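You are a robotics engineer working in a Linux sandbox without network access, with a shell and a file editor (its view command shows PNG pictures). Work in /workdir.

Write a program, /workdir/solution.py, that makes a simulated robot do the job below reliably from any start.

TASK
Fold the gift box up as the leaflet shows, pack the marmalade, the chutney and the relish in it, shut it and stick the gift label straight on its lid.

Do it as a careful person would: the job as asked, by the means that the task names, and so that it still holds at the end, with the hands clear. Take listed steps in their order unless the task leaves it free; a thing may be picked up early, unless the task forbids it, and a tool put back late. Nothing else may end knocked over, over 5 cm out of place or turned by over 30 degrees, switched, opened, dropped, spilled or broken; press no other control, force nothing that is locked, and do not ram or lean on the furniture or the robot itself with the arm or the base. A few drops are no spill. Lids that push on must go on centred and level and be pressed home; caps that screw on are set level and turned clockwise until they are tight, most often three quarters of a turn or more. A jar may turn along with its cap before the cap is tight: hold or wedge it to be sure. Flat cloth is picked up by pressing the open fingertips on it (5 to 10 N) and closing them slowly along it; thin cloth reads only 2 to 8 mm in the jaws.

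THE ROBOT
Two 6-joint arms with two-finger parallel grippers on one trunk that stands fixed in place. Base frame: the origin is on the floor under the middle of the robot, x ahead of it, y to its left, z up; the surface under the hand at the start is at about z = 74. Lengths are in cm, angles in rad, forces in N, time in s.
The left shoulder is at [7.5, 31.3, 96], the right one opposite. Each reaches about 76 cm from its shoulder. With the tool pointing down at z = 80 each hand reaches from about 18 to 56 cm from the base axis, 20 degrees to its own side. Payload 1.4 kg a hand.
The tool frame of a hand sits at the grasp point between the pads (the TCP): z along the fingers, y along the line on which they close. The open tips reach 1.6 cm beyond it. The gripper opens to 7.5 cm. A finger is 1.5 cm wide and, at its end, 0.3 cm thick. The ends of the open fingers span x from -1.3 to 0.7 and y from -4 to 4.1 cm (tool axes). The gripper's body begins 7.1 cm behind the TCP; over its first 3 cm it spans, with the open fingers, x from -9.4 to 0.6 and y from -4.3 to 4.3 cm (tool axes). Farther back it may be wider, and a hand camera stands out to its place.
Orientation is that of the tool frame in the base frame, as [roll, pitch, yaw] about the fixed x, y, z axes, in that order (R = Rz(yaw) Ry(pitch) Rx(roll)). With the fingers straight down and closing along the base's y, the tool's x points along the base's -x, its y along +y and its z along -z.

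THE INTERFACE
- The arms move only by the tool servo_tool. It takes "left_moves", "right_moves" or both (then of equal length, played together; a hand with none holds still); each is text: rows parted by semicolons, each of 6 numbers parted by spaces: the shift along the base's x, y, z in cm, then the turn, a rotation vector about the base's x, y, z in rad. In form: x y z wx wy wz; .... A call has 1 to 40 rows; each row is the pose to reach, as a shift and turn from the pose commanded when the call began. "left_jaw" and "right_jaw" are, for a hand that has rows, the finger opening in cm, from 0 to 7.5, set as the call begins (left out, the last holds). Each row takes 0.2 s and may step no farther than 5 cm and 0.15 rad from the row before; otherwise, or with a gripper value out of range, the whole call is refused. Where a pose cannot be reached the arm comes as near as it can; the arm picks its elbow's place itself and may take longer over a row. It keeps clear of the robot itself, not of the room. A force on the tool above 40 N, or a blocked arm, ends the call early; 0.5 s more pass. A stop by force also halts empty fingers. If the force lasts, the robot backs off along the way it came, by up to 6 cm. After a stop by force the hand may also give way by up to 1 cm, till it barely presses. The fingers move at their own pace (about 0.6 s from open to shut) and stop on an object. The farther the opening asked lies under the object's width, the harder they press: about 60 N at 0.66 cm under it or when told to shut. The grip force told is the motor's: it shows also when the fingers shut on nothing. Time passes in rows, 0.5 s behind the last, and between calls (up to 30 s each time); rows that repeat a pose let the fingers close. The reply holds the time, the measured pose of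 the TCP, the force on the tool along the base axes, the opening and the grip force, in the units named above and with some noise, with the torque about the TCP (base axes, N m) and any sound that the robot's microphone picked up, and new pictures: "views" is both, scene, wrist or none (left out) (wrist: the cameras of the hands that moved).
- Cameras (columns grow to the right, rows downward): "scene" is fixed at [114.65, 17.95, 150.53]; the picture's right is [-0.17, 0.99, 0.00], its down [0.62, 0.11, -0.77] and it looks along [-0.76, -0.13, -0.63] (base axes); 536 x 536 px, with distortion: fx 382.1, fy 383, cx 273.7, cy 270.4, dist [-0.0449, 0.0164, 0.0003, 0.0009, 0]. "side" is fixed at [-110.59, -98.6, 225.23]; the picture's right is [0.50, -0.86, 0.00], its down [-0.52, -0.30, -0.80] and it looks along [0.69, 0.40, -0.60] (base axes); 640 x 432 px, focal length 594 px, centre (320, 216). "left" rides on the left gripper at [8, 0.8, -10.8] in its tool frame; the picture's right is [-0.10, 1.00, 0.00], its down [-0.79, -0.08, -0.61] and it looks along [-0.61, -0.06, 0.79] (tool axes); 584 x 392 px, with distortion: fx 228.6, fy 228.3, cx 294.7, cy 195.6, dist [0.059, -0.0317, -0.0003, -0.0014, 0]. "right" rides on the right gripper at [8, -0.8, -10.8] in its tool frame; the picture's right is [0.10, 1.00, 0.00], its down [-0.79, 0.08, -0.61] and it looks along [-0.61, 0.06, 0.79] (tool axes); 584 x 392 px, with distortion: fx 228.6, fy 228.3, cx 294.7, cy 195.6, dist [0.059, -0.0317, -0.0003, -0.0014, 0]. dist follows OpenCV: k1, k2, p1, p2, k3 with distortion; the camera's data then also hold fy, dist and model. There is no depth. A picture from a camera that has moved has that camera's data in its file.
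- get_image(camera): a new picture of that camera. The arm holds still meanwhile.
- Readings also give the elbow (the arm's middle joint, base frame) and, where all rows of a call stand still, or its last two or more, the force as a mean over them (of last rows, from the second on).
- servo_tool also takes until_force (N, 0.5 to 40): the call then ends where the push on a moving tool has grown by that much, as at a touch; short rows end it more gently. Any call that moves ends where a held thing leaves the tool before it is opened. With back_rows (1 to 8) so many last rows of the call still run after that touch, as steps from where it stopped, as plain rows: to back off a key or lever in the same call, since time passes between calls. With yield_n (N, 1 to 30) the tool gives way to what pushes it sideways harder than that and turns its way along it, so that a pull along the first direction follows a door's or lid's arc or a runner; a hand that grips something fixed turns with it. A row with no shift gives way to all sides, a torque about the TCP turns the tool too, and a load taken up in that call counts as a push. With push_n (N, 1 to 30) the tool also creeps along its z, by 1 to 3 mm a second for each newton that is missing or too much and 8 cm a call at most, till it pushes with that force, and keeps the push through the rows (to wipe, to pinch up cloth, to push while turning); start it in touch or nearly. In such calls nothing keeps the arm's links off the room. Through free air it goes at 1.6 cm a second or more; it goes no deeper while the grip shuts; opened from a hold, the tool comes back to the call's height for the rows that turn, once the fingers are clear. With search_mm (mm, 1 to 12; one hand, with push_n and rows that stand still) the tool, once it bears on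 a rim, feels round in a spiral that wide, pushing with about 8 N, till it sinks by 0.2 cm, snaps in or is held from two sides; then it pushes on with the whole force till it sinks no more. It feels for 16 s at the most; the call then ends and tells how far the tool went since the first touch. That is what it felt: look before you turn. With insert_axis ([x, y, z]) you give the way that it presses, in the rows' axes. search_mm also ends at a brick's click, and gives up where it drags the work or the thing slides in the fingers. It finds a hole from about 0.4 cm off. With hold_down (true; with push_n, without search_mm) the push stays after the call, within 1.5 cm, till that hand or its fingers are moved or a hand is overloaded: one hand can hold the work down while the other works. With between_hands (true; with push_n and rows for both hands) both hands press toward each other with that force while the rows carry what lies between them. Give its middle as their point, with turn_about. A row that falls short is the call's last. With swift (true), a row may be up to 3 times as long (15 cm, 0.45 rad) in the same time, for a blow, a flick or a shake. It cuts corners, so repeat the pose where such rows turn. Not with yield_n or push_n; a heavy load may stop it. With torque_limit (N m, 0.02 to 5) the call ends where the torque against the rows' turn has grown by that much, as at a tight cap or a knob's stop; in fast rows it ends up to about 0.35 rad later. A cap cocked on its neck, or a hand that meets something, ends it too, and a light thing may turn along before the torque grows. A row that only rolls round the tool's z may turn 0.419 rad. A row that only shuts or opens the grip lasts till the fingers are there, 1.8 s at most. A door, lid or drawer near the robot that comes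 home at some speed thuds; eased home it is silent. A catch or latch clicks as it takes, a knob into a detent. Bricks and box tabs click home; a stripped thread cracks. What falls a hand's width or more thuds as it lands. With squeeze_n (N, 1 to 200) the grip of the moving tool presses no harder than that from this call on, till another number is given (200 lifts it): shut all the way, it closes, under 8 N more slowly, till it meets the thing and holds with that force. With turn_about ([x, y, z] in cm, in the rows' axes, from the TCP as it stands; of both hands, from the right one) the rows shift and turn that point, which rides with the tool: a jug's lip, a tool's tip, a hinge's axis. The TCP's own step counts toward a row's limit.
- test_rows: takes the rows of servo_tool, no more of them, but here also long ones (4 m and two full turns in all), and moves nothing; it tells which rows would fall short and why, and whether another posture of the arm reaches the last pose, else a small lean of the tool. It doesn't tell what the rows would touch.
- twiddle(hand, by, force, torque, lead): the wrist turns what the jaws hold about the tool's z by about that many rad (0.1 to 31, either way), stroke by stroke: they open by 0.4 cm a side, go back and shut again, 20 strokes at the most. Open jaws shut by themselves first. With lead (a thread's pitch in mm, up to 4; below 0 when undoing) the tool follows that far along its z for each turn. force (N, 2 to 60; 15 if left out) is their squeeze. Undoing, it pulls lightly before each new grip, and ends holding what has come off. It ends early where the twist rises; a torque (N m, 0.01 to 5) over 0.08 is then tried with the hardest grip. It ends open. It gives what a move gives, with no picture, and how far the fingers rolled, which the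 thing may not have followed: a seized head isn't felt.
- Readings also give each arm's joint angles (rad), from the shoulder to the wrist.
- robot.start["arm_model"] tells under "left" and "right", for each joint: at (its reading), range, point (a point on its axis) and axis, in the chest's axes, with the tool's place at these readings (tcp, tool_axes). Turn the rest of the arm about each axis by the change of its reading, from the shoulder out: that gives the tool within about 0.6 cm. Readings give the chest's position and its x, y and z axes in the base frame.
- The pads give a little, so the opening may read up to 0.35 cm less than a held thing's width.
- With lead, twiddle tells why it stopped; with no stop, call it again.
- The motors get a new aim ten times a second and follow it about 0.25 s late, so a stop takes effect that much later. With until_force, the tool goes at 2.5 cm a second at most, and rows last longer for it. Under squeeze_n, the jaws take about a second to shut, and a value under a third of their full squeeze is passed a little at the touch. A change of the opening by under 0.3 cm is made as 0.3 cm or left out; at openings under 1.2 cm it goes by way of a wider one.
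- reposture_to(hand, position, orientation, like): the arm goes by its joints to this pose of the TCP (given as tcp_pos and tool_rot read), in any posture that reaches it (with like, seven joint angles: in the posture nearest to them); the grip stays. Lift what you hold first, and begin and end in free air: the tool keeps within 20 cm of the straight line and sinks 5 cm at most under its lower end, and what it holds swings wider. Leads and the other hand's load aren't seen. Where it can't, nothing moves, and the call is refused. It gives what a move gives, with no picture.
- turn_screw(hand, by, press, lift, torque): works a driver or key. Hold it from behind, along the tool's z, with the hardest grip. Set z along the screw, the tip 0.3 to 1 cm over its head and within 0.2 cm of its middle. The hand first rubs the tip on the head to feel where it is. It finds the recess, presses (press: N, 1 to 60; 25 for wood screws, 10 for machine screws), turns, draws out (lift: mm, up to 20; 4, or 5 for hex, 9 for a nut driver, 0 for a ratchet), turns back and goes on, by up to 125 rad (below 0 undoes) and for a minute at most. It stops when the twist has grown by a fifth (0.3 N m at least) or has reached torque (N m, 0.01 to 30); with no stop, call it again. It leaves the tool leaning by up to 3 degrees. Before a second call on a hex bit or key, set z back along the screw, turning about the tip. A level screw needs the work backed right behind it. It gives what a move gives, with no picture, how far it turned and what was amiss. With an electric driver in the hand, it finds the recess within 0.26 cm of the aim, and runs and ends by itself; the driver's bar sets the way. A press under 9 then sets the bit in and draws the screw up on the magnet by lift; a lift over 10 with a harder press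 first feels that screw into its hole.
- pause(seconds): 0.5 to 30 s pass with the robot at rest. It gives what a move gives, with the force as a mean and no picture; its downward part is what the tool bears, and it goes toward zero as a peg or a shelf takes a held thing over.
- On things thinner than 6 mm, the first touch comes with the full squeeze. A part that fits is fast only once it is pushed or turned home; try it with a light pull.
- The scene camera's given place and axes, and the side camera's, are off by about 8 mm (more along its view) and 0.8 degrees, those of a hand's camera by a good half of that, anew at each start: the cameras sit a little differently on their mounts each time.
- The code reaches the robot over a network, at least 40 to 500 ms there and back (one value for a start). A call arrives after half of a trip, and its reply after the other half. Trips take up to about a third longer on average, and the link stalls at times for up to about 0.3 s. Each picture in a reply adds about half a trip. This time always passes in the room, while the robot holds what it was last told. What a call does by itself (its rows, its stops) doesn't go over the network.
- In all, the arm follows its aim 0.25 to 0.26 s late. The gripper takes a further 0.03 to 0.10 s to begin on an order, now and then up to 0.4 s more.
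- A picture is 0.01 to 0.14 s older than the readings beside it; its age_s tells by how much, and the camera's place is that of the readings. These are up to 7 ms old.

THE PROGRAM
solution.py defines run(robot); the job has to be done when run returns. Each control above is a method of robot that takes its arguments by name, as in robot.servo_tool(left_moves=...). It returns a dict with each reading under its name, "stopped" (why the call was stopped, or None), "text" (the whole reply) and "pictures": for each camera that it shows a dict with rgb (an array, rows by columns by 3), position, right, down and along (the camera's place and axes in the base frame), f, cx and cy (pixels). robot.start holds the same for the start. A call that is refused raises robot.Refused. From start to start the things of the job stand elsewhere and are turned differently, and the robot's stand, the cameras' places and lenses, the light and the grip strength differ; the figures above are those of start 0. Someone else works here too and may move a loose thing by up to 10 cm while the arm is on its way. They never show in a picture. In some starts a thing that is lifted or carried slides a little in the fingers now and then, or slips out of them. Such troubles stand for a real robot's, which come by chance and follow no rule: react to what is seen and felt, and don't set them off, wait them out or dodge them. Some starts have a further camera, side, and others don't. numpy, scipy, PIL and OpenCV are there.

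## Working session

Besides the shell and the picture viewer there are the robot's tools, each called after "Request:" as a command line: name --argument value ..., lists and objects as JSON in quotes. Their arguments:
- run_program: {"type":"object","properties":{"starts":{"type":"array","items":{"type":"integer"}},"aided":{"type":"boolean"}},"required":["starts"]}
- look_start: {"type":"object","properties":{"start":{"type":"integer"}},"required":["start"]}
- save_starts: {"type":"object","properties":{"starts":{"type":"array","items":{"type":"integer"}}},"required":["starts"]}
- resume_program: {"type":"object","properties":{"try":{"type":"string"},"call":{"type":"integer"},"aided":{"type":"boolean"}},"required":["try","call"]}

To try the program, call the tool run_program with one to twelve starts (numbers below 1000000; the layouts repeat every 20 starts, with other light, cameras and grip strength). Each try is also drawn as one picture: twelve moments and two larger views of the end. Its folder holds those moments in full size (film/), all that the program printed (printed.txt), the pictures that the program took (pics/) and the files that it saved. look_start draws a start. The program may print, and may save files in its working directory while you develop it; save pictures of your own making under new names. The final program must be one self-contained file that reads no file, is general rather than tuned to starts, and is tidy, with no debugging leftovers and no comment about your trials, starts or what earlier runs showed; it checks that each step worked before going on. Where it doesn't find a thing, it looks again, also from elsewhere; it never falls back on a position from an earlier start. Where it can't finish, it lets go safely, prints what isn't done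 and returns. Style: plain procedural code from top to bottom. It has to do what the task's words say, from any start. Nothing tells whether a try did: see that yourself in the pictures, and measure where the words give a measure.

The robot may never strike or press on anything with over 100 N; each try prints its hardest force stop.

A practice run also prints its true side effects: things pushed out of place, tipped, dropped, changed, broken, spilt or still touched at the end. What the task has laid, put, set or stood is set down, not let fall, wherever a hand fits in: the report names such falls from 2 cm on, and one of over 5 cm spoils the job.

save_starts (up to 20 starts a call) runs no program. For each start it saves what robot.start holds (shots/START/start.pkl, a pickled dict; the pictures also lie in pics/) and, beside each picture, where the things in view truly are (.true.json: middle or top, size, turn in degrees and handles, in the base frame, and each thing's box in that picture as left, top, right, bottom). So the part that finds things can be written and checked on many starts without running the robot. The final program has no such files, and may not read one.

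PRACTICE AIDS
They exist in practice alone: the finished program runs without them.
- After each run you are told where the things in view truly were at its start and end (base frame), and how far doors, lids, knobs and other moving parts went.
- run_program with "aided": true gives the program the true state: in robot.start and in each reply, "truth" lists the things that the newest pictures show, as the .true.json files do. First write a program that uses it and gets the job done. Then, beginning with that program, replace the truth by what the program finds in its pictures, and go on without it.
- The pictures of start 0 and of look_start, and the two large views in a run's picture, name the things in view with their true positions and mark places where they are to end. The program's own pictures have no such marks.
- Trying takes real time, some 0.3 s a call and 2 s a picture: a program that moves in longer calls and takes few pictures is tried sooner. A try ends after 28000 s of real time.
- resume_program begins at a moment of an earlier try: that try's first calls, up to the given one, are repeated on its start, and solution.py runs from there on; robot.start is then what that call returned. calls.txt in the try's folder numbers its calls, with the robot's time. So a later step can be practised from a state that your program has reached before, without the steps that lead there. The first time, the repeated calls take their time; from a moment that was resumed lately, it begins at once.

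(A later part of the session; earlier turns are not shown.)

```bash
cd /workdir && cat src/g_fold.py
```

```text
# ---------------------------------------------------------------- ways to fold

def attitudes():
    """Tool axes spread evenly from pointing down to pointing level."""
    k = np.arange(170) + 0.5
    tilt, toward = np.arccos(1 - k / 170), k * np.pi * (3 - 5 ** 0.5)
    return (turn(EZ, toward[:, None]) @ turn(EY, tilt[:, None]) @ turn(EZ, np.arange(0, 360, 15) * DEG - toward[:, None]) @ DOWN).reshape(-1, 3, 3)


ATTITUDES = attitudes()
STEEP = ATTITUDES[ATTITUDES[:, 2, 2] < -0.72][::5]
NAIL = np.array([0, 0, 1.35])
ON_BASE = [(x, y) for x in (-3.5, 0, 3.5) for y in (1, 4.5, 8)]
ON_FLAP = [(x, y) for x in (-4.5, -2, 1, 4) for y in (14.5, 15.7)]


def presses(hand, spots, scenes, force, level=CARD):
    """Poses in which the shut fingers press on spots of level card and are clear of everything in all scenes, and their room."""
    spots, axes = np.repeat([[x, y, level + 0.3] for x, y in spots], len(STEEP), 0), np.tile(STEEP, (len(spots), 1, 1))
    poses = placed(axes, apply(S['box'], spots), NAIL)
    spare = slack_of_reachable(hand, Step(poses, 0, -force * EZ, touch=lying()), alone=True)
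    spots, poses, spare = (part[spare > -0.3] for part in (spots, poses, spare))
    middles, now = body(hand, ik(hand, poses)[0], 0), panel_frames()
    for changes in scenes:
        moved = {name: frame for name, frame in panel_frames(changes).items() if not np.allclose(frame, now[name])}
        if 'box' in changes:
            step = Step(placed(poses[:, :3, :3], apply(changes['box'], spots), NAIL), 0, -force * EZ, TIP, changes, lying())
            spare = np.minimum(spare, slack_of_reachable(hand, step, spare > -0.3, True))
        elif moved:
            spare = np.minimum(spare, card_slack(middles, moved, ()))
    if not (spare > -0.3).any():
        raise Trouble('the %s hand has no room to hold the box' % hand)
    return Step(poses[spare > -0.3], 0, -force * EZ), spare[spare > -0.3]


def best_plans(hand, plans, costs, purpose):
    spare = rate(hand, plans)
    costs = tightness(spare).max(0) + tightness(spare).mean(0) + costs + 0.1 * S['retry'] * np.random.default_rng(S['retry']).random(len(plans))
    chosen(hand, plans, spare, costs, purpose)
    if spare.min(0).max() < -0.4:
        raise Trouble('the %s hand has no room to %s' % (hand, purpose))
    return [(plans[k], costs[k]) for k in np.argsort(costs)[:12] if spare[:, k].min() >= -0.4]


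def hold_for(hand, rated, spots):
    """Picks the plan for a hand and the place of the other hand that go together best, holds the box down there and takes the hand to its start."""
    holder, scenes = other(hand), [step.folds for step in rated[0][0] if step.folds]
    if min(box_room(S['box'][None], changes) for changes in scenes) < min(0.3, box_room(S['box'][None]) - 0.1):
        raise Trouble('the card has no room to be folded')
    holds, spare = presses(holder, [(x, y * SIDE[holder]) for x, y in spots], scenes[::-1], 18)
    balls = bodies(holder, holds)
    stays = (np.abs(holds.pose - S[holder]['goal'].pose) < [0.05, 0.05, 0.05, 0.5]).all((1, 2)) & S[holder]['holding']
    room = np.array([np.min([arms_slack(balls, bodies(hand, step)) for step in steps[::-2]], 0) for steps, _ in rated])
    spin = np.array([np.max([abs(np.cross(apply(step.pose, step.point) - apply(holds.pose, TIP), step.force)[:, 2]) for step in steps], 0) for steps, _ in rated])
    costs = 0.03 * spin + 0.04 * np.linalg.norm(apply(holds.pose, TIP) - S['box'][:3, 3], axis=1) + tightness(spare) + 3 * tightness(room / 5) + 0.7 * holds.pose[:, 2, 2] - stays + 99 * (room < 0) + [[cost] for _, cost in rated]
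    plan, hold = np.unravel_index(costs.argmin(), costs.shape)
    say('hold', holder, min(spare[hold], room[plan, hold]), Step(holds.pose[hold]), rated[plan][0][1])
    if room[plan, hold] < 0:
        raise Trouble('the hands have no room side by side')
    T, steps = holds.pose[hold], rated[plan][0]
    goals = {one: way for one, way, idle in [(holder, [Step(shift(2 * EZ) @ T)], stays[hold]), (hand, steps, S[hand]['laden'])] if not idle}
    if goals:
        approach(goals)
    if holder in goals:
        move({holder: [Step(T), Step(T, force=holds.force)]}, pace=0.7, rest=0)
        S[holder]['holding'] = True
    return steps


def slide_box(target, force=7):
    """Slides the blank over the table under the fingertips of both hands."""
    start = S['box']
    scenes = [{'box': between(start, target, t)} for t in np.linspace(0.24, 1.2, 5)]  # the card creeps back under the fingers
    ways = {}
    for hand, s in SIDE.items():
        spots = [(x, s * y) for x in (-3.5, 0, 3.5) for y in ((7, 12, 15) if S['folds'][hand + ' outer'] < 5 else (6.5,))] + [(9, s * 12), (18, s * 12)] * (S['folds']['back'] + S['folds']['lid'] < 6)
        holds, spare = presses(hand, spots, scenes, force, LABEL_SEAT[2] if S['folds']['lid'] > 80 else CARD)
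        inmost = (s * apply(inv(start), bodies(hand, holds)[1])[..., 1] - RADII)[:, :-len(FOREARM)].min(1)
        T = holds.pose[np.argmin(tightness(spare) + tightness(inmost / 4) + 0.7 * holds.pose[:, 2, 2])]
        places = [apply(box @ inv(start) @ T, NAIL) for box in [start] + [scene['box'] for scene in scenes]]
        rub = [0.38 * force * (b - a) / (np.linalg.norm(b - a) + 0.05) for a, b in zip(places, places[1:])]
        ways[hand] = [Step(T), Step(T, force=-force * EZ)] + [Step(placed(T[:3, :3], p, NAIL), force=f - force * EZ) for p, f in zip(places, rub[:1] + rub)]
    approach({hand: [Step(shift(2 * EZ) @ way[0].pose)] for hand, way in ways.items()})
    move(ways, pace=0.6)
    for _ in range(1):
        move({hand: [S[hand]['goal']._replace(force=S[hand]['goal'].force + lag(hand) * [1.3, 1.3, 0])] for hand in SIDE})
    for hand in SIDE: probe(hand, "slide")
    note_box(target)
    move({hand: [Step(way[-1].pose), Step(shift(2.5 * EZ) @ way[-1].pose)] for hand, way in ways.items()}, rest=0)


def across(frame, tilt, lean, flip):
    """Tool axes that close across a crease: tilted in the sense of the fold, and leaning along the crease."""
    return frame[:3, :3] @ folded(tilt) @ turn(EX, lean * DEG) @ turn(EZ, flip * np.pi / 2) @ DOWN


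def pad_end(lean, flip, half):
    """The lowest point of a pad; half is its distance from the jaws' middle toward the panel's free edge."""
    return np.array([0.6 * np.sign(lean * flip), -flip * half, 1.6])


def pinch_up(hand, name, places):
    """Starts a fold in a panel that lies on the table: one fingertip slides up to the edge, the other stands behind the crease, and the hand tips over."""
    frame, rest, length = crease(name), S['folds'][name] * DEG, panel_length(name)
    span = length * np.cos(rest)
    jaw, tilt = min(7.5, span + 1.1), 37 - S['folds'][name] * ('inner' in name)
    touch = lying(0.8)

    def plan(place, lean, flip):
        heel, toe = pad_end(lean, flip, -jaw / 2), pad_end(lean, flip, jaw / 2)

        def step(point, out, height, tilt, down=0, push=0):
            return Step(placed(across(frame, tilt, lean, flip), apply(frame, [out, place, height - CARD / 2]), point), jaw, frame[:3, :3] @ [-push, 0, -down], point, None, touch)
        behind = span - jaw
        return [step(toe, span + 0.9, 2 + length * np.sin(rest), -7), step(toe, span + 0.7, 0, -6), step(toe, span + 0.7, 0, -6, 3), step(toe, span - 0.1, 0, -6, 3, 2.2),
                step(heel, behind, CARD, -2.5, 15), step(heel, behind, 0.4, tilt / 2, 18), step(heel, behind, 0.4, tilt, 18), step(heel, behind, 1, tilt), step(heel, behind, 4.4, tilt / 2)]
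    choices = [(place, lean, flip) for place in places for lean in range(-30, 31, 6) for flip in (1, -1)]
    steps = best_plans(hand, [plan(*choice) for choice in choices], [0.01 * abs(lean) for _, lean, _ in choices], 'pinch the ' + name)[0][0]
    approach({hand: steps})
    move({hand: steps[1:4]}, pace=0.3)
    toe, heel = steps[3].point, steps[4].point
    log('toe', apply(inv(frame) @ where(hand), toe) - [span, 0, -.14])
    stand = placed(steps[4].pose[:3, :3], [*apply(where(hand), toe)[:2], TABLE], toe)
    move({hand: [Step(stand, jaw, -3 * EZ, toe), Step(stand, jaw, -18 * EZ, (3 * heel + toe) / 4)]}, pace=0.3)
    set_jaw(hand, span - 0.6, 1, squeeze_n=11)
    heel = heel * [1, opening(hand) / jaw, 1]
    foot = np.minimum(apply(where(hand), heel), [np.inf, np.inf, TABLE + 0.4])
    move({hand: [step._replace(pose=placed(step.pose[:3, :3], foot, heel), jaw=span - 0.6, point=heel) for step in steps[5:7]]}, rest=0)
    log('gaps %.2f %.2f foot %.2f' % (2 * abs(heel[1]), opening(hand), apply(inv(frame), foot)[0]))
    set_jaw(hand, 7.5, squeeze_n=200)
    move({hand: [step._replace(jaw=7.5) for step in steps[7:]]}, pace=1.5, spin=0.08, rest=0)
    note_fold(name, S['folds'][name] + tilt)


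def scoop(name, stance, jaw, tilt, angle, push=1, out=0, up=0):
    """The step in which the outer finger of the open hand bears on a panel's edge or, once the panel leans away, on its back."""
    place, lean, flip = stance
    frame, length = crease(name), panel_length(name)
    depth = np.interp(angle, [55, 85, 120], [np.clip((length * np.sin(S['folds'][name] * DEG) - 0.35) / np.cos(tilt * DEG), 0.3, 1.8), 2.4, 1.8])
    tip = folded(angle) @ [length, place, -CARD / 2] - depth * folded(max(angle, 90 + tilt)) @ EX + out * EX + up * folded(tilt) @ EZ
    force = push * frame[:3, :3] @ folded(angle) @ [-np.interp(angle - tilt, [30, 70], [3, 0]), 0, resistance(name, angle) / np.hypot(*tip[::2])]
    point = pad_end(lean, flip, jaw / 2)
    return Step(placed(across(frame, tilt, lean, flip), apply(frame, tip), point), jaw, force, point, {name: angle}, lying() + (name,))


def scoop_to(name, stance, jaw, first, last, end):
    rest = S['folds'][name]
    return ([scoop(name, stance, jaw, first, rest, 0, out, up) for out, up in [(1, 2.5), (1, 0), (0.1, 0)]]
            + [scoop(name, stance, jaw, np.interp(angle, [60, 90], [first, last]), angle) for angle in np.linspace(rest, end, int((end - rest) / 14) + 2)])


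def stances(places, most=33):
    return [(place, lean, flip) for place in places for lean in np.linspace(-most, most, 7) for flip in (1, -1)]


def sweep_over(hand, name, places, end):
    """Folds a panel whose edge is off the table far over, and lets it come back gently."""
    rest = rest_after(name, end)

    def plan(stance, first, last):
        back = [scoop(name, stance, 3.5, last, rest + part * (end - rest), part) for part in (0.75, 0.5, 0.25)]
        return scoop_to(name, stance, 3.5, first, last, end) + back + [scoop(name, stance, 3.5, last, rest, 0, 1, up) for up in (0, 5)]
    choices = [(stance, first, last) for stance in stances(places) for first, last in [(-8, 0), (-15, -15), (-22, -10), (-30, -15)]]
    steps = hold_for(hand, best_plans(hand, [plan(*choice) for choice in choices], [0.006 * abs(stance[1]) + 0.05 * first for stance, first, _ in choices], 'fold the ' + name), ON_BASE)
    low = [step for step in steps[1:-5] if step.folds[name] < max(65, S['folds'][name] + 1)]
    move({hand: low}, pace=0.4)
    follow(hand, steps[1 + len(low):-5] + steps[-6:-5], pace=0.5); show(hand)
    move({hand: steps[-5:]}, rest=0)
    note_fold(name, end)


def take_up(hand, name, places, carry, spots=None):
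    """Raises a panel whose edge is off the table till the fingers can grip it, and carries it through a list of folds."""
    upright = panel_frames({name: 90})[name]

    def plan(stance, first):
        grip = scoop(name, stance, 4.5, 0, 90, 0, 2.1)

        def carried(folds, jaw=0, back=0):
            T = panel_frames(folds)[name] @ inv(upright) @ grip.pose @ shift([0, 0, -back])
            return Step(T, jaw, carrying_force(folds, name, T[:3, 3]) * (jaw == 0), ZERO, folds, grip.touch)
        return (scoop_to(name, stance, 4.5, first, 0, 90) + [scoop(name, stance, 1.5, 0, 90)] + [carried(folds) for folds in [{name: 90}] + carry]
                + [carried(carry[-1], 3.5), carried(carry[-1], 3.5, 3.5)])
    choices = [(stance, first) for stance in stances(places) for first in (-22, -15, -8, -1)]
    rated = best_plans(hand, [plan(*choice) for choice in choices], [0.004 * abs(stance[1]) + 0.04 * first for stance, first in choices], 'raise the ' + name)
    split = -len(carry) - 2
    steps = hold_for(hand, [(steps[:split] if spots else steps, cost) for steps, cost in rated], ON_BASE)
    steps = next(whole for whole, _ in rated if whole[0] is steps[0])
    play(hand, steps[1:split], pace=0.4)
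    set_jaw(hand, 0, 1); probe(hand, 'grip')
    S['worn'][name] = 30
    S[hand]['laden'] = True
    if spots:
        hold_for(hand, [(steps[split - 1:], 0)], spots)
    move({hand: steps[split:-2]}); show(hand)
    S[hand]['laden'] = False
    set_jaw(hand, 3.5, 1)
    S['folds'].update(carry[-1])
    move({hand: steps[-2:]}, rest=0)


def carrying_force(folds, held, point):
    """The push at a point of the held panel that keeps the first of the folds against its crease, with a little pull away from the crease."""
    name = next(iter(folds))
    frame, torque = crease(name, folds), resistance(name, folds[name])
    if name != held:
        point, torque = crease(held, folds)[:3, 3], torque - resistance(held, folds[held], 90)
    arm = apply(inv(frame), point) * [1, 0, 1]
    return frame[:3, :3] @ (np.cross(-EY, arm) * torque / (arm @ arm) + unit(arm))


def attitude_chain(spares):
    """The cheapest smooth chain of attitudes through stations; each of spares gives the room at its station for the attitudes wanted."""
    turns = np.zeros((len(ATTITUDES), 1))
    chains, costs, least = np.zeros((1, 0), int), np.zeros(1), np.full(1, 9.0)
    for spare_at in spares:
        spare = spare_at(turns.min(1) < 0.5)
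        total = costs + np.where(turns < 0.5, 2 * turns ** 2, 1e9)
        kept = np.argsort(total.min(1) + tightness(spare))[:np.clip((spare > -1).sum(), 1, 300)]
        before = total.argmin(1)[kept]
        chains, costs, least = np.c_[chains[before], kept], total[kept, before] + tightness(spare[kept]), np.minimum(least[before], spare[kept])
        turns = np.arccos(np.clip((ATTITUDES.reshape(-1, 9) @ ATTITUDES[kept].reshape(-1, 9).T - 1) / 2, -1, 1))
    best = np.argmin(costs + len(spares) * tightness(least))
    return least[best], ATTITUDES[chains[best]]


def push_plan(hand, name, end, point, alone=True):
    """The start, the way there and the way back for a fingertip that folds an upright panel; it bears on its back at a point given on the flat blank."""
    rest, back = S['folds'][name], rest_after(name, end)
    angles, sense = np.linspace(rest, end, int(abs(end - rest) / 18) + 2), np.sign(end - rest)
    radius = (point - PANELS[name].hinge[:2]) @ PANELS[name].out[:2]
    touched = min(PANELS, key=lambda panel: outside(PANELS[panel].corners, np.array(point)))

    def step(finger, R, angle, torque=0, gap=0):
        T = panel_frames({name: angle})[touched]
        reach = 0.3 + np.abs(T[:3, 2] @ R)[..., :2] @ [0.3, 0.15 * (finger == 0)]
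        nail = NAIL + 2.65 * finger * EY
        at = apply(T, [*point, CARD / 2]) - np.multiply.outer(reach + gap + CARD / 2, sense * T[:3, 2])
        return Step(placed(R, at, nail), 5 * abs(finger), torque / radius * T[:3, 2], nail, {name: angle}, () if gap else (touched,))

    def room(finger, angle, gap, wanted):
        spare = slack_of_reachable(hand, step(finger, ATTITUDES, angle, gap=gap), wanted, alone)
        return np.minimum(np.minimum(spare, 4 * spare), slack_of_reachable(hand, step(finger, ATTITUDES, angle), spare > -0.25, alone))
    plans = []
    for finger in (0, 1, -1):
        plans.append(attitude_chain([partial(room, finger, angle, np.interp(angle, [50, 110], [1.5, 0.8])) for angle in angles]) + (finger,))
        if plans[-1][0] > 0.25:
            break
    spare, chain, finger = max(plans, key=lambda plan: plan[0])
    steps = [step(finger, R, angle, resistance(name, angle)) for R, angle in zip(chain, angles)]
    say('push %d' % finger, hand, spare, steps[0], steps[len(steps) // 2], steps[-1])
    if spare < -0.4:
        raise Trouble('the %s hand has no room to fold the %s' % (hand, name))
    way = [(R, angle) for R, angle in zip(chain, angles) if sense * (angle - back) > -18][::-1]
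    return (step(finger, chain[0], rest, gap=1.5), steps,
            [step(finger, R, angle, sense * max(sense * resistance(name, angle, end), 0)) for R, angle in way] + [step(finger, *way[-1], gap=0.8)])


def push_over(hand, name, end, point):
    start, forth, back = push_plan(hand, name, end, point)
    hold_for(hand, [([start] + forth, 0)], ON_BASE + [(0, 13)])
    move({hand: forth}, pace=0.6, rest=2)
    move({hand: back}, spin=0.06, rest=0)
    note_fold(name, end)


def fold_ears(hand, names):
    for name in names:
        push_over(hand, name, 155, (8.3 * np.sign(PANELS[name].hinge[0]), 13.3 * SIDE[hand]))


def raise_side(hand):
    """Slips a finger under the front edge of a side's inner wall and swings the whole side up, without bending it any further."""
    outer, inner, s = hand + ' outer', hand + ' inner', SIDE[hand]
    jaw, end = 5.5, 94

    def plan(tilt, yaw):
        R = S['box'][:3, :3] @ turn(EZ, -s * yaw * DEG) @ turn(EY, -tilt * DEG) @ turn(EZ, s * np.pi / 2) @ DOWN

        def step(angle, bend=0, ahead=0.6, up=0):
            folds = {outer: angle, inner: S['folds'][inner] + bend}
            edge = apply(panel_frames(folds)[inner], [-5.15, s * np.interp(angle, [0, 60], [22, 21]), 0])
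            point = np.array([0.6, -np.sign(R[2, 1]) * jaw / 2, 1.6 - np.interp(angle, [20, 60], [under / -R[2, 2], 2.4])])
            return Step(placed(R, edge + S['box'][:3, :3] @ [ahead, 0, up], point), jaw, ZERO, point, folds, (inner,))
        return ([step(start, 0, -2, 3), step(start, 0, -2), step(start)] + [step(angle, 16) for angle in np.linspace(start + 5, end, 7)]
                + [step(angle, 8) for angle in (70, 55)] + [step(38), step(36, 0, -3)])
    start, under = S['folds'][outer], min(apply(panel_frames()[inner], [0, s * 22, 0])[2] - TABLE - 0.35, 1.5)
    choices = [(tilt, yaw) for tilt in (42, 47, 52) for yaw in range(-24, 25, 8)]
    rated = best_plans(hand, [plan(*choice) for choice in choices], [0.01 * abs(yaw) - 0.02 * tilt for tilt, yaw in choices], 'raise its side')
    steps = hold_for(hand, rated, ON_BASE)
    for k in range(1, 10, 2):
        move({hand: steps[k:k + 2]}, pace=0.5)
    show(hand)
    move({hand: steps[11:]}, pace=0.5)
    note_fold(outer, end - 12)


def wall_grip(name, stance, angle, jaw, out=0, down=0):
    """The step in which the fingers reach over a wall from its top."""
    place, lean, flip = stance
    frame, double = crease(name), name.endswith('outer')
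    tip = apply(frame, folded(angle) @ [3.3 + out, place, 0.33 * double])
    return Step(placed(across(frame, angle - 90, lean, flip), tip, TIP), jaw, -down * EZ, TIP, {name: angle}, tuple(panel for panel in PANELS if panel.split()[0] == name.split()[0] and 'wing' not in panel))


def carry_box(hand, target):
    """Takes the box by the finished wall on the hand's side, slides it to a pose and keeps hold of it there."""
    start = S['box']

    def plan(stance):
        steps = [wall_grip(hand + ' outer', stance, 90, *part) for part in [(4, 5), (4, 0), (0, 0, 1.5)]]
        return steps + [steps[-1]._replace(pose=box @ inv(start) @ steps[-1].pose, folds={'box': box}) for box in (between(start, target, t) for t in (0.33, 0.67, 1))]
    choices = stances((-2, 0, 2), 42)
    steps = best_plans(hand, [plan(stance) for stance in choices], [0.005 * abs(stance[1]) for stance in choices], 'take the box')[0][0]
    approach({hand: steps})
    move({hand: steps[1:2]})
    set_jaw(hand, 0, 1, squeeze_n=30)
    check(0.4 < opening(hand) < 1.6, 'the wall is not in the hand'); probe(hand, 'wall')
    move({hand: steps[2:] + [steps[-1]._replace(force=-7 * EZ)]})
    note_box(target)


def ear_hold(hand):
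    """Steps that lay a finger's back edge across the back ear of the hand's side and draw the back wall upright by it, till the other finger bears on the front ear."""
    ears, s = (hand + ' back ear', hand + ' front ear'), SIDE[hand]

    def plan(lean, swing):
        R = across(crease('front'), 0, s * lean, -s) @ turn(unit([1, 0, -1]), s * swing * DEG)
        jaw = 2.8 * np.cos(swing * DEG) - 1
        edge = np.array([-1.8, -s * (jaw / 2 + 0.3), 0.25])

        def step(part, down=0, ahead=0, inward=0, height=0):
            folds = {name: S['folds'][name] + part * (end - S['folds'][name]) for name, end in [('back', 92), (ears[0], 90)]}
            at = apply(panel_frames(folds)[ears[0]], [10.9, 13.6 * s, CARD / 2])
            return Step(placed(R, at + height * EZ, edge), jaw, S['box'][:3, :3] @ [-ahead, -s * inward, -down], edge, {**folds, 'front': 90, 'lid': min(S['folds']['lid'], -1)}, ears)
        return [step(0, height=2.5), step(0), step(0, 7)] + [step(part, 7, 1.5) for part in (0.2, 0.4, 0.6, 0.8, 1)] + [step(1, 8, 4.5), step(1, 14, 1, 1.5)]
    choices = [(lean, swing) for lean in range(18, 43, 6) for swing in (0, 10, 20, 30)]
    return best_plans(hand, [plan(*choice) for choice in choices], [0.01 * (swing - lean) for lean, swing in choices], 'hold the walls up')[0][0]


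def hold_walls_up(hand):
    """Sets the front and back walls upright and keeps them so with one hand."""
    helper, drawing = other(hand), ear_hold(hand)
    rest = S['folds']['front']
    plans = [[wall_grip('front', stance, *part) for part in [(rest, 4.5, 5), (rest, 4.5), (91, 0), (91, 3), (91, 3, 5)]] for stance in stances((3 * SIDE[hand], 4.5 * SIDE[hand]))]
    room = np.array([min(arms_slack(bodies(helper, steps[k]), bodies(hand, drawing[-1])) for k in (2, 4)) for steps in plans])
    steps = best_plans(helper, plans, 3 * tightness(room / 3), 'take the front wall')[0][0]
    approach({helper: steps})
    move({helper: steps[1:2]})
    set_jaw(helper, 0, 1, squeeze_n=30)
    move({helper: steps[2:3]})
    S['folds']['front'] = 90
    travel({hand: drawing})
    move({hand: drawing[1:3]}, pace=0.4); probe(hand, 'landed')
    move({hand: drawing[3:]}, pace=0.4); probe(hand, 'drawn')
    S['folds'].update({'back': 90, hand + ' back ear': 90})
    set_jaw(helper, 3, 1, squeeze_n=200)
    move({helper: steps[4:]}, rest=0)


def roll_over(hand):
    """Takes the half-raised side between the open fingers from outside, pushes it upright, turns its inner wall down and squeezes that home."""
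    outer, top, inner = (hand + part for part in (' outer', ' top', ' inner'))
    frame, holder = crease(outer), other(hand)
    touch = (outer, top, inner, hand + ' front ear', hand + ' back ear')
    clear = apply(inv(frame) @ panel_frames()[inner], [0, 20.2 * SIDE[hand], -1.6]) + [3.1, 0, -3.1]

    def plan(first, last, lean, flip):
        def step(out, height, tilt, jaw, wall=0, rolled=0, push=0, down=0):
            point, place = np.array([0, -flip * max(jaw, 0.95) / 2, 1.6]), np.interp(height, [2, 4.5], [last, first])
            folds = {outer: wall, top: rolled / 2, inner: rolled / 2} if wall else None
            return Step(placed(across(frame, tilt, lean, flip), apply(frame, [out, place, height]), point), jaw, -push * frame[:3, 0] - down * EZ, point, folds, touch if wall else ())
        return [step(*clear[::2], -45, 4.4), step(5.5, 4.6, -45, 4.4, 70, 25, 1), step(2.8, 5, -45, 4.4, 82, 25, 1.5), step(0.9, 5.1, -42, 4.4, 90, 50, 3, 2), step(0.5, 5, -25, 4.4, 90, 85, 2.5, 2),
                step(0.4, 4.6, -10, 4.4, 90, 110, 2, 3), step(0.4, 3.6, -4, 4.4, 90, 140, 1.5, 4), step(0.3, 2.2, 0, 4.4, 90, 150, 1, 3), step(0.14, 2.2, 0, 0, 90, 180, 0, 3),
                step(0.14, 1.8, 0, 1, 90, 180, -3, 7), step(1.2, 2.2, 0, 5, 90, 180), step(1.2, 9, 0, 5, 90, 180)]
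    choices = [(first, last, lean, flip) for first, last in [(0, 0), (0, 1.5), (0, -1.5), (1, -1), (-1, 1)] for lean in range(-42, 43, 6) for flip in (1, -1)]
    rated = best_plans(hand, [plan(*choice) for choice in choices], [0.004 * abs(lean) + 0.03 * abs(first - last) for first, last, lean, _ in choices], 'roll its side over')
    steps = rated[0][0]
    travel({hand: steps})
    move({hand: steps[1:8]}, pace=0.4); show(hand)
    S['clicks'] = 0
    for _ in range(3):
        if not S['clicks']:
            move({hand: steps[8:9]}, rest=3)
            set_jaw(hand, 1, 1)
            move({hand: steps[9:10]}, pace=0.3); show(hand)
    move({hand: steps[10:]}, rest=0)
    S['folds'].update(steps[-1].folds)


def raise_back(hand):
    """Takes the lid's flap, and by it swings the lid and the back wall far over."""
    take_up(hand, 'tuck', SIDE[hand] * np.array([0, 3, 5.5]), [dict(back=a, tuck=b) for a, b in [(20, 70), (50, 45), (80, 20), (110, -10), (135, -40), (153, -60), (130, -35), (105, -15), (85, 0)]], ON_FLAP)
    S['folds'].update(back=68, lid=8, tuck=-16)


def close_side(hand):
    """Rolls a half-raised side over the ears, while the other hand keeps the walls upright and the box in its place."""
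    holder = other(hand)
    if locked(holder):
        carry_box(holder, S['box'])
    else:
        hold_walls_up(holder)
    if S['folds']['lid'] > -8:
        start, forth, back = push_plan(hand, 'lid', -50, (21.5, 0), False)
        travel({hand: [start]})
        move({hand: forth}, pace=0.6)
        move({hand: back}, spin=0.06, rest=0)
        note_fold('lid', -50)
    survey([hand])
    check(min(S['folds']['front'], S['folds']['back']) > 83, 'the walls are not upright')
    roll_over(hand)
```

```bash
cd /workdir && cat src/h_pack.py src/i_shut.py src/j_label.py
```

```text
# ---------------------------------------------------------------- packing

IN_JAR = np.array([-0.2, 0, 0.5])


def jar_plan(hand, top, wide, rise):
    """Steps that reach down over a jar."""
    leans = [lean for lean in (0, 15, 25, 35, 45) for _ in range(36)]
    axes = [turn(EZ, 10 * k * DEG) @ turn(EY, -lean * DEG) @ DOWN for k, lean in enumerate(leans)]
    plans = [[Step(placed(R, top + height * EZ, IN_JAR), wide) for height in (rise, 0.5, -1.5)] for R in axes]
    rolls = ik(hand, np.array([where(hand)] + [steps[0].pose for steps in plans]))[0][:, 5]
    return best_plans(hand, plans, 0.002 * np.array(leans) + 0.02 * abs(rolls[1:] - rolls[0]), 'move a jar')[0][0]


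def seek_jar(hand, name):
    """Looks anew for a jar and for the things about it."""
    top, views = S['blocks'][name].pose[:3, 3], []
    for away, spread in [([-2, 0, 24], 16), ([-8, 8 * SIDE[hand], 36], 30)]:
        views.append(look_at(hand, top, away))
        tray, fit = find_tray(views)
        if fit > 0.35:
            note_tray(tray)
        found = {jar: find_jar(views, jar, top[:2], spread) for jar in JARS if not packed(jar) or jar == name}
        for jar, (seen, fit) in found.items():
            if fit > 0.4:
                note_jar(jar, seen[:2, 3])
        if found[name][1] > 0.4:
            return
    raise Trouble('the %s is not to be found' % name)


def reach_for_jar(hand, name):
    """Takes the open hand over a jar, wherever that now stands, and gives the steps down to it."""
    for _ in range(3):
        block = S['blocks'].pop(name)
        try:
            steps = jar_plan(hand, block.pose[:3, 3], 7.5, 4)
        finally:
            S['blocks'][name] = block
        travel({hand: steps})
        if not S['robot']:
            return steps
        seen, fit = find_jar([look(hand)], name, block.pose[:2, 3], 3)
        off = (seen - block.pose)[:3, 3] * [1, 1, 0]; log('jar', off, fit, seen[:2, 3] - TRUTH[name]['centre'][:2] if name in TRUTH else '')
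        if fit > 0.35 and np.linalg.norm(off) < 1.2:
            return [step._replace(pose=shift(off) @ step.pose) for step in steps]
        seek_jar(hand, name)
    raise Trouble('the %s does not stay in its place' % name)


def holds_jar(hand):
    return abs(opening(hand) - 2 * JAR_RADIUS + 0.2) < 0.4


def set_jar_down(hand, steps):
    move({hand: [step._replace(jaw=0) for step in steps[1:]] + [Step(steps[-1].pose, 0, -2.5 * EZ)]}, pace=0.7); probe(hand, 'put')
    S[hand].update(laden=False, load=LOAD[0, :3])
    check(holds_jar(hand), 'the jar has slipped from the hand')
    move({hand: [Step(steps[-1].pose)]}, rest=0)
    set_jaw(hand, steps[-1].jaw, 1)
    move({hand: steps[1::-1]}, rest=0)


def pack_jar(hand, name, spot):
    """Takes a jar and stands it on a spot of the box's floor; if it can't get there, it is put back."""
    take = reach_for_jar(hand, name)
    S['blocks'][name] = jar_block(ZERO)
    try:
        move({hand: take[1:]})
        set_jaw(hand, 0, 1, squeeze_n=200); probe(hand, 'jar')
        check(holds_jar(hand), 'the %s is not in the hand' % name)
        S[hand].update(laden=True, load=ZERO)
        move({hand: [Step(shift(6 * EZ) @ take[-1].pose)]}, rest=0)
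        for _ in range(3):
            put = jar_plan(hand, apply(S['box'], [*spot, CARD + JAR_HEIGHT]), 5.2, 7)
            travel({hand: [step._replace(jaw=0) for step in put]})
            if box_unmoved([hand]):
                break
            survey([other(hand)])
        set_jar_down(hand, put)
    finally:
        if S[hand]['laden'] and holds_jar(hand):
            travel({hand: [take[0]._replace(jaw=0)]})
            set_jar_down(hand, take)
        note_jar(name, apply(where(hand), IN_JAR)[:2])


# ---------------------------------------------------------------- shutting the lid

ON_LID = ('lid', 'tuck', 'left wing', 'right wing')
HALF_SHUT, TUCKED = 45, 74


def round_flap(name, stance, tilt, radius, jaw, end):
    """Steps in which one finger takes a flap of the lid round its crease, till the flap and the lid lie between the fingers."""
    place, lean, flip = stance
    frame, rest, nail = crease(name), S['folds'][name], NAIL + flip * (jaw / 2 + 0.15) * EY

    def step(angle, gap=0, out=0):
        force = frame[:3, :3] @ folded(angle) @ EZ * resistance(name, angle) / radius
        return Step(placed(across(frame, tilt, lean, flip), apply(frame, folded(angle) @ [radius + out, place, -0.4 - gap]), nail), jaw, force, nail, {name: angle}, () if gap else ON_LID)
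    return [step(rest, 2.5, 3), step(rest, 2)] + [step(angle) for angle in np.linspace(rest, end, 8)]


def lid_grip(name, stance, tilt, depth, jaw, angle):
    """The step in which the fingers reach over a flap's crease."""
    place, lean, flip = stance
    frame = crease(name)
    return Step(placed(across(frame, tilt, lean, flip), apply(frame, folded(tilt) @ [0, place, -depth]), TIP), jaw, ZERO, TIP, {name: angle}, ON_LID)


def with_lid(step, angle, **folds):
    """A step as it is when the hand has gone along with the lid."""
    folds = {**step.folds, **folds, 'lid': angle}
    return step._replace(pose=panel_frames(folds)['lid'] @ inv(panel_frames()['lid']) @ step.pose, folds=folds)


def against_grip(hand, steps, **options):
    """Takes a hand through steps while the other one, which grips the lid, takes up its push."""
    grip = S[other(hand)]['goal']
    move({hand: steps, other(hand): [grip._replace(force=-step.force, point=apply(inv(grip.pose) @ step.pose, step.point)) for step in steps]}, **options)


def wing_stances(hand):
    return [(-SIDE[hand] * place, SIDE[hand] * lean, flip) for place in (6.2, 7.2) for lean in range(-56, 57, 8) for flip in (1, -1)]


def wing_plan(hand, rest):
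    """Steps to reach past a flat wing and set the lid upright, to fold the wing onto the lid, and to let go of it once the lid is half shut."""
    name, flat = hand + ' wing', {side + ' wing': 175 for side in SIDE}

    def plan(stance):
        grip, clamp = partial(lid_grip, name, stance, -90), lid_grip(name, stance, -90, 2.5, 0, 175)
        behind = shift(with_lid(clamp, rest).pose[:3, 3] - clamp.pose[:3, 3])
        reach = [step._replace(pose=behind @ step.pose, folds={'lid': rest}) for step in (grip(-7, 5.5, 0), grip(1.3, 5.5, 0))]
        return (reach + [grip(1.3, 5.5, 0)] + round_flap(name, stance, -90, 4, 6.5, 128) + [clamp]
                + [with_lid(step, HALF_SHUT, **flat) for step in (clamp, grip(2, 3.5, 175), grip(-3, 3.5, 175))])
    choices = wing_stances(hand)
    steps = best_plans(hand, [plan(stance) for stance in choices], [0.004 * abs(stance[1]) for stance in choices], 'fold its wing')[0][0]
    return steps[:3], steps[3:-3], steps[-2:]


def fold_wings(hand):
    """Folds the wings flat onto the lid and lowers them into the box. The other hand keeps hold of the lid; its steps to let go are given."""
    helper, rest = other(hand), S['folds']['lid']
    S['folds']['lid'] = 0
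    reach, fold, leave = (dict(zip((hand, helper), parts)) for parts in zip(wing_plan(hand, rest), wing_plan(helper, 0)))
    S['folds']['lid'] = rest
    approach({hand: reach[hand]})
    move({hand: reach[hand][1:]})
    set_jaw(hand, 0, 1, squeeze_n=40); probe(hand, 'lid')
    check(opening(hand) > 0.08, 'the lid is not in the hand')
    S['folds']['lid'] = 0
    for side in (helper, hand):
        if side == hand:
            set_jaw(hand, reach[hand][0].jaw, 1)
            move({hand: [reach[hand][0]._replace(pose=reach[hand][2].pose @ inv(reach[hand][1].pose) @ reach[hand][0].pose)]}, rest=0)
        travel({side: fold[side]})
        against_grip(side, fold[side][1:-1], pace=0.5)
        against_grip(side, [fold[side][-1]._replace(jaw=6.5)], rest=0)
        set_jaw(side, 0, 1, squeeze_n=25); probe(side, 'clamp')
        S['folds'][side + ' wing'] = 175
    move({side: [with_lid(fold[side][-1], angle) for angle in np.linspace(S['folds']['lid'], HALF_SHUT, 6)] for side in SIDE})
    S['folds']['lid'] = HALF_SHUT
    move({hand: leave[hand]}, pace=0.5, rest=0, squeeze_n=200)
    S['folds'][hand + ' wing'] = 95
    return leave[helper]


def take_lid(hand):
    """Grips the half-shut lid from the side, pressing its wing flat, and gives the steps to let go."""
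    name = hand + ' wing'

    def plan(stance):
        grips = [lid_grip(name, stance, -90, *part) for part in [(-3, 3.5, 95), (2, 3.5, 175), (2.5, 0, 175)]]
        return grips + [with_lid(step, HALF_SHUT) for step in grips[::-1]]
    choices = wing_stances(hand)
    steps = best_plans(hand, [plan(stance) for stance in choices], [0.004 * abs(stance[1]) for stance in choices], 'take the lid')[0][0]
    approach({hand: steps})
    move({hand: steps[1:2]}, pace=0.6)
    set_jaw(hand, 0, 1, squeeze_n=25); probe(hand, 'clamp')
    check(opening(hand) > 0.08, 'the lid is not in the hand')
    move({hand: steps[2:4]})
    S['folds'].update(steps[3].folds)
    return steps[4:]


def shut_lid(hand):
    leave = take_lid(other(hand)) if S['folds']['lid'] > 30 and min(S['folds'][side + ' wing'] for side in SIDE) > 70 else fold_wings(hand)
    survey([hand])
    check(min(S['folds'][side + ' wing'] for side in SIDE) > 70, 'a wing is not in the box')
    tuck_in(hand, leave)


def tuck_in(hand, leave):
    """Pinches the lid and its flap together, and so leads the flap in behind the front wall."""
    helper = other(hand)

    def plan(stance):
        grip, wings = partial(lid_grip, 'tuck', stance, -118), {side + ' wing': 90 for side in SIDE}
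        return (round_flap('tuck', stance, -118, 3.8, 5.4, 118) + [with_lid(grip(3.3, 3.3, 128), angle, **wings) for angle in np.linspace(S['folds']['lid'], TUCKED, 4)]
                + [with_lid(grip(depth, 4.5, 102), TUCKED, **wings) for depth in (2, -2.5)])
    choices = stances((-5, -2.5, 0, 2.5, 5))
    plans = [plan(stance) for stance in choices]
    room = np.array([min(arms_slack(bodies(hand, step), S[helper]['body']) for step in steps[:11:2]) for steps in plans])
    steps = best_plans(hand, plans, 3 * tightness(room / 3) + [0.005 * abs(lean) + 0.02 * abs(place) for place, lean, _ in choices], 'fold the flap')[0][0]
    travel({hand: steps})
    against_grip(hand, steps[1:10], pace=0.5); show(hand)
    follow(hand, steps[10:11] * 2); show(hand)
    move({helper: leave}, pace=0.5, rest=0, squeeze_n=200); show(hand)
    follow(hand, steps[10:14], pace=0.5); show(hand)
    move({hand: steps[14:]}, pace=0.5)
    S['folds'].update(steps[-1].folds)


# ---------------------------------------------------------------- the label

LABEL_SEAT = np.array([0.15, -2.2, 6.62])
PEEL_EDGE = pose(turn(EZ, np.pi), [-1.5, 0, 0])


def label_grip(label, stance, jaw, out=0, up=0, back=0):
    """The step in which the fingers reach over the near end of a label."""
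    tilt, lean, flip = stance
    frame = label @ PEEL_EDGE
    tip = apply(frame, [out, 0, up] + (1.1 + back) * folded(tilt) @ EZ)
    return Step(placed(across(frame, tilt, lean, flip), tip, pad_end(lean, flip, 0)), jaw, touch=('lid',))


def seek_label(hand):
    for away in ([-2, 0, 18], [-4, 0, 32], [-2, 0, 18]):
        label = S['blocks']['feeder'].pose
        views = [look_at(hand, label[:3, 3], away)]
        label, fit = find_label(views, label); log('label', fit)
        if fit > 0.4:
            return note_label(label)
        label, fit = find_feeder(views)
        if fit > 0.5:
            note_label(label)
    raise Trouble('the label is not to be found')


def take_label(hand):
    if S['robot']:
        seek_label(hand)

    def plan(stance):
        grip = partial(label_grip, S['blocks']['feeder'].pose, stance)
        return [grip(3.5, back=4), grip(3.5), grip(0, -0.5, 3), grip(0, -1.5, 8)]
    choices = [(tilt, lean, flip) for tilt in (-45, -53, -60, -68) for lean in (-20, -10, 0, 10, 20) for flip in (1, -1)]
    plans = [plan(stance) for stance in choices]
    steps = best_plans(hand, plans, [0.01 * tilt + 0.012 * abs(lean) for tilt, lean, _ in choices], 'take the label')[0][0]
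    S['nip'] = next(stance for stance, plan in zip(choices, plans) if plan is steps)[1:]
    travel({hand: steps})
    move({hand: steps[1:2]}, pace=0.6); probe(hand, 'at')
    set_jaw(hand, 0, 1, squeeze_n=200); probe(hand, 'shut')
    S[hand]['laden'] = True
    move({hand: steps[2:]}, pace=0.5)


def label_in_hand(hand):
    """How the label lies against where it is meant to in the fingers, as the other hand's camera sees it."""
    meant = where(hand) @ inv(label_grip(np.eye(4), (-90, *S['nip']), 0).pose)
    for aside in (6, 14) if S['robot'] else ():
        S['tag'] = ('hover', meant); view = look_at(other(hand), meant[:3, 3], [0, -aside * SIDE[hand], 20]); S['tag'] = None
        off, fit = find_label([view._replace(pose=inv(meant) @ view.pose)], np.eye(4)); log('hover', off[:2, 3], heading(off) / DEG, fit)
        if fit > 0.35:
            return off
    check(False, 'the label is not in the hand')
    return np.eye(4)


def laying_plan(hand, off):
    """Steps that set the label's far end on the lid, lay it down and let go of it."""
    def plan(tilt):
        grip, slopes = partial(label_grip, S['box'] @ shift(LABEL_SEAT) @ inv(off), (tilt, *S['nip'])), np.array([1, 1, 0.5, 0]) * (90 + tilt) * DEG
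        return [grip(0, 5.75 * (np.cos(a) - 1), 5.75 * np.sin(a) + up) for a, up in zip(slopes, (3, 0, 0, 0))] + [grip(1, up=0.3), grip(1, up=0.3, out=4)]
    tilts = range(-80, -44, 7)
    return best_plans(hand, [plan(tilt) for tilt in tilts], [0.01 * tilt for tilt in tilts], 'lay the label')[0][0]


def stick_label(hand):
    helper = other(hand)
    above = Step(shift(2 * EZ) @ laying_plan(hand, np.eye(4))[0].pose)
    S[hand]['load'] = 6 * EZ
    travel({hand: [above]}); label_now('above')
    off = label_in_hand(hand)
    if not box_unmoved([helper]):
        survey([helper])
    S[hand]['load'] = LOAD[0, :3]
    steps = laying_plan(hand, off)
    holds, spare = presses(helper, [LABEL_SEAT[:2] + [0.8, 0]], [], 8, LABEL_SEAT[2])
    room = np.min([arms_slack(bodies(helper, holds), bodies(hand, step)) for step in steps[3:]], 0)
    T = holds.pose[np.argmin(tightness(spare) + 3 * tightness(room / 3) + 0.7 * holds.pose[:, 2, 2])]
    move({hand: steps[:4]}, pace=0.4); label_now('laid')
    travel({helper: [Step(shift(2 * EZ) @ T)]})
    move({helper: [Step(T), Step(T, force=holds.force)]}, pace=0.5)
    S[hand]['laden'] = False
    move({hand: steps[4:]}, pace=0.4)
    park(hand)
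    dabs = [Step(shift(1.8 * EZ) @ T)]
    for x, y in [(2.8, -1.7), (2.8, 1.7), (0, 1.7), (0, -1.7), (-2.8, -1.7), (-2.8, 1.7)]:
        at = shift(S['box'][:3, :3] @ [x - 0.8, y, 0]) @ T
        dabs += [Step(shift(1.8 * EZ) @ at), Step(at)] + [Step(at, force=holds.force)] * 2 + [Step(at), Step(shift(1.8 * EZ) @ at)]
    move({helper: dabs}); label_now('done')
    S['stuck'] = True


def labelled():
    label, fit = find_label([view for view in S['views'] if view.name in SIDE], S['box'] @ shift(LABEL_SEAT))
    log('labelled', fit, inbox(label[:3, 3]), heading(inv(S['box']) @ label) / DEG)
    return fit > 0.4
```

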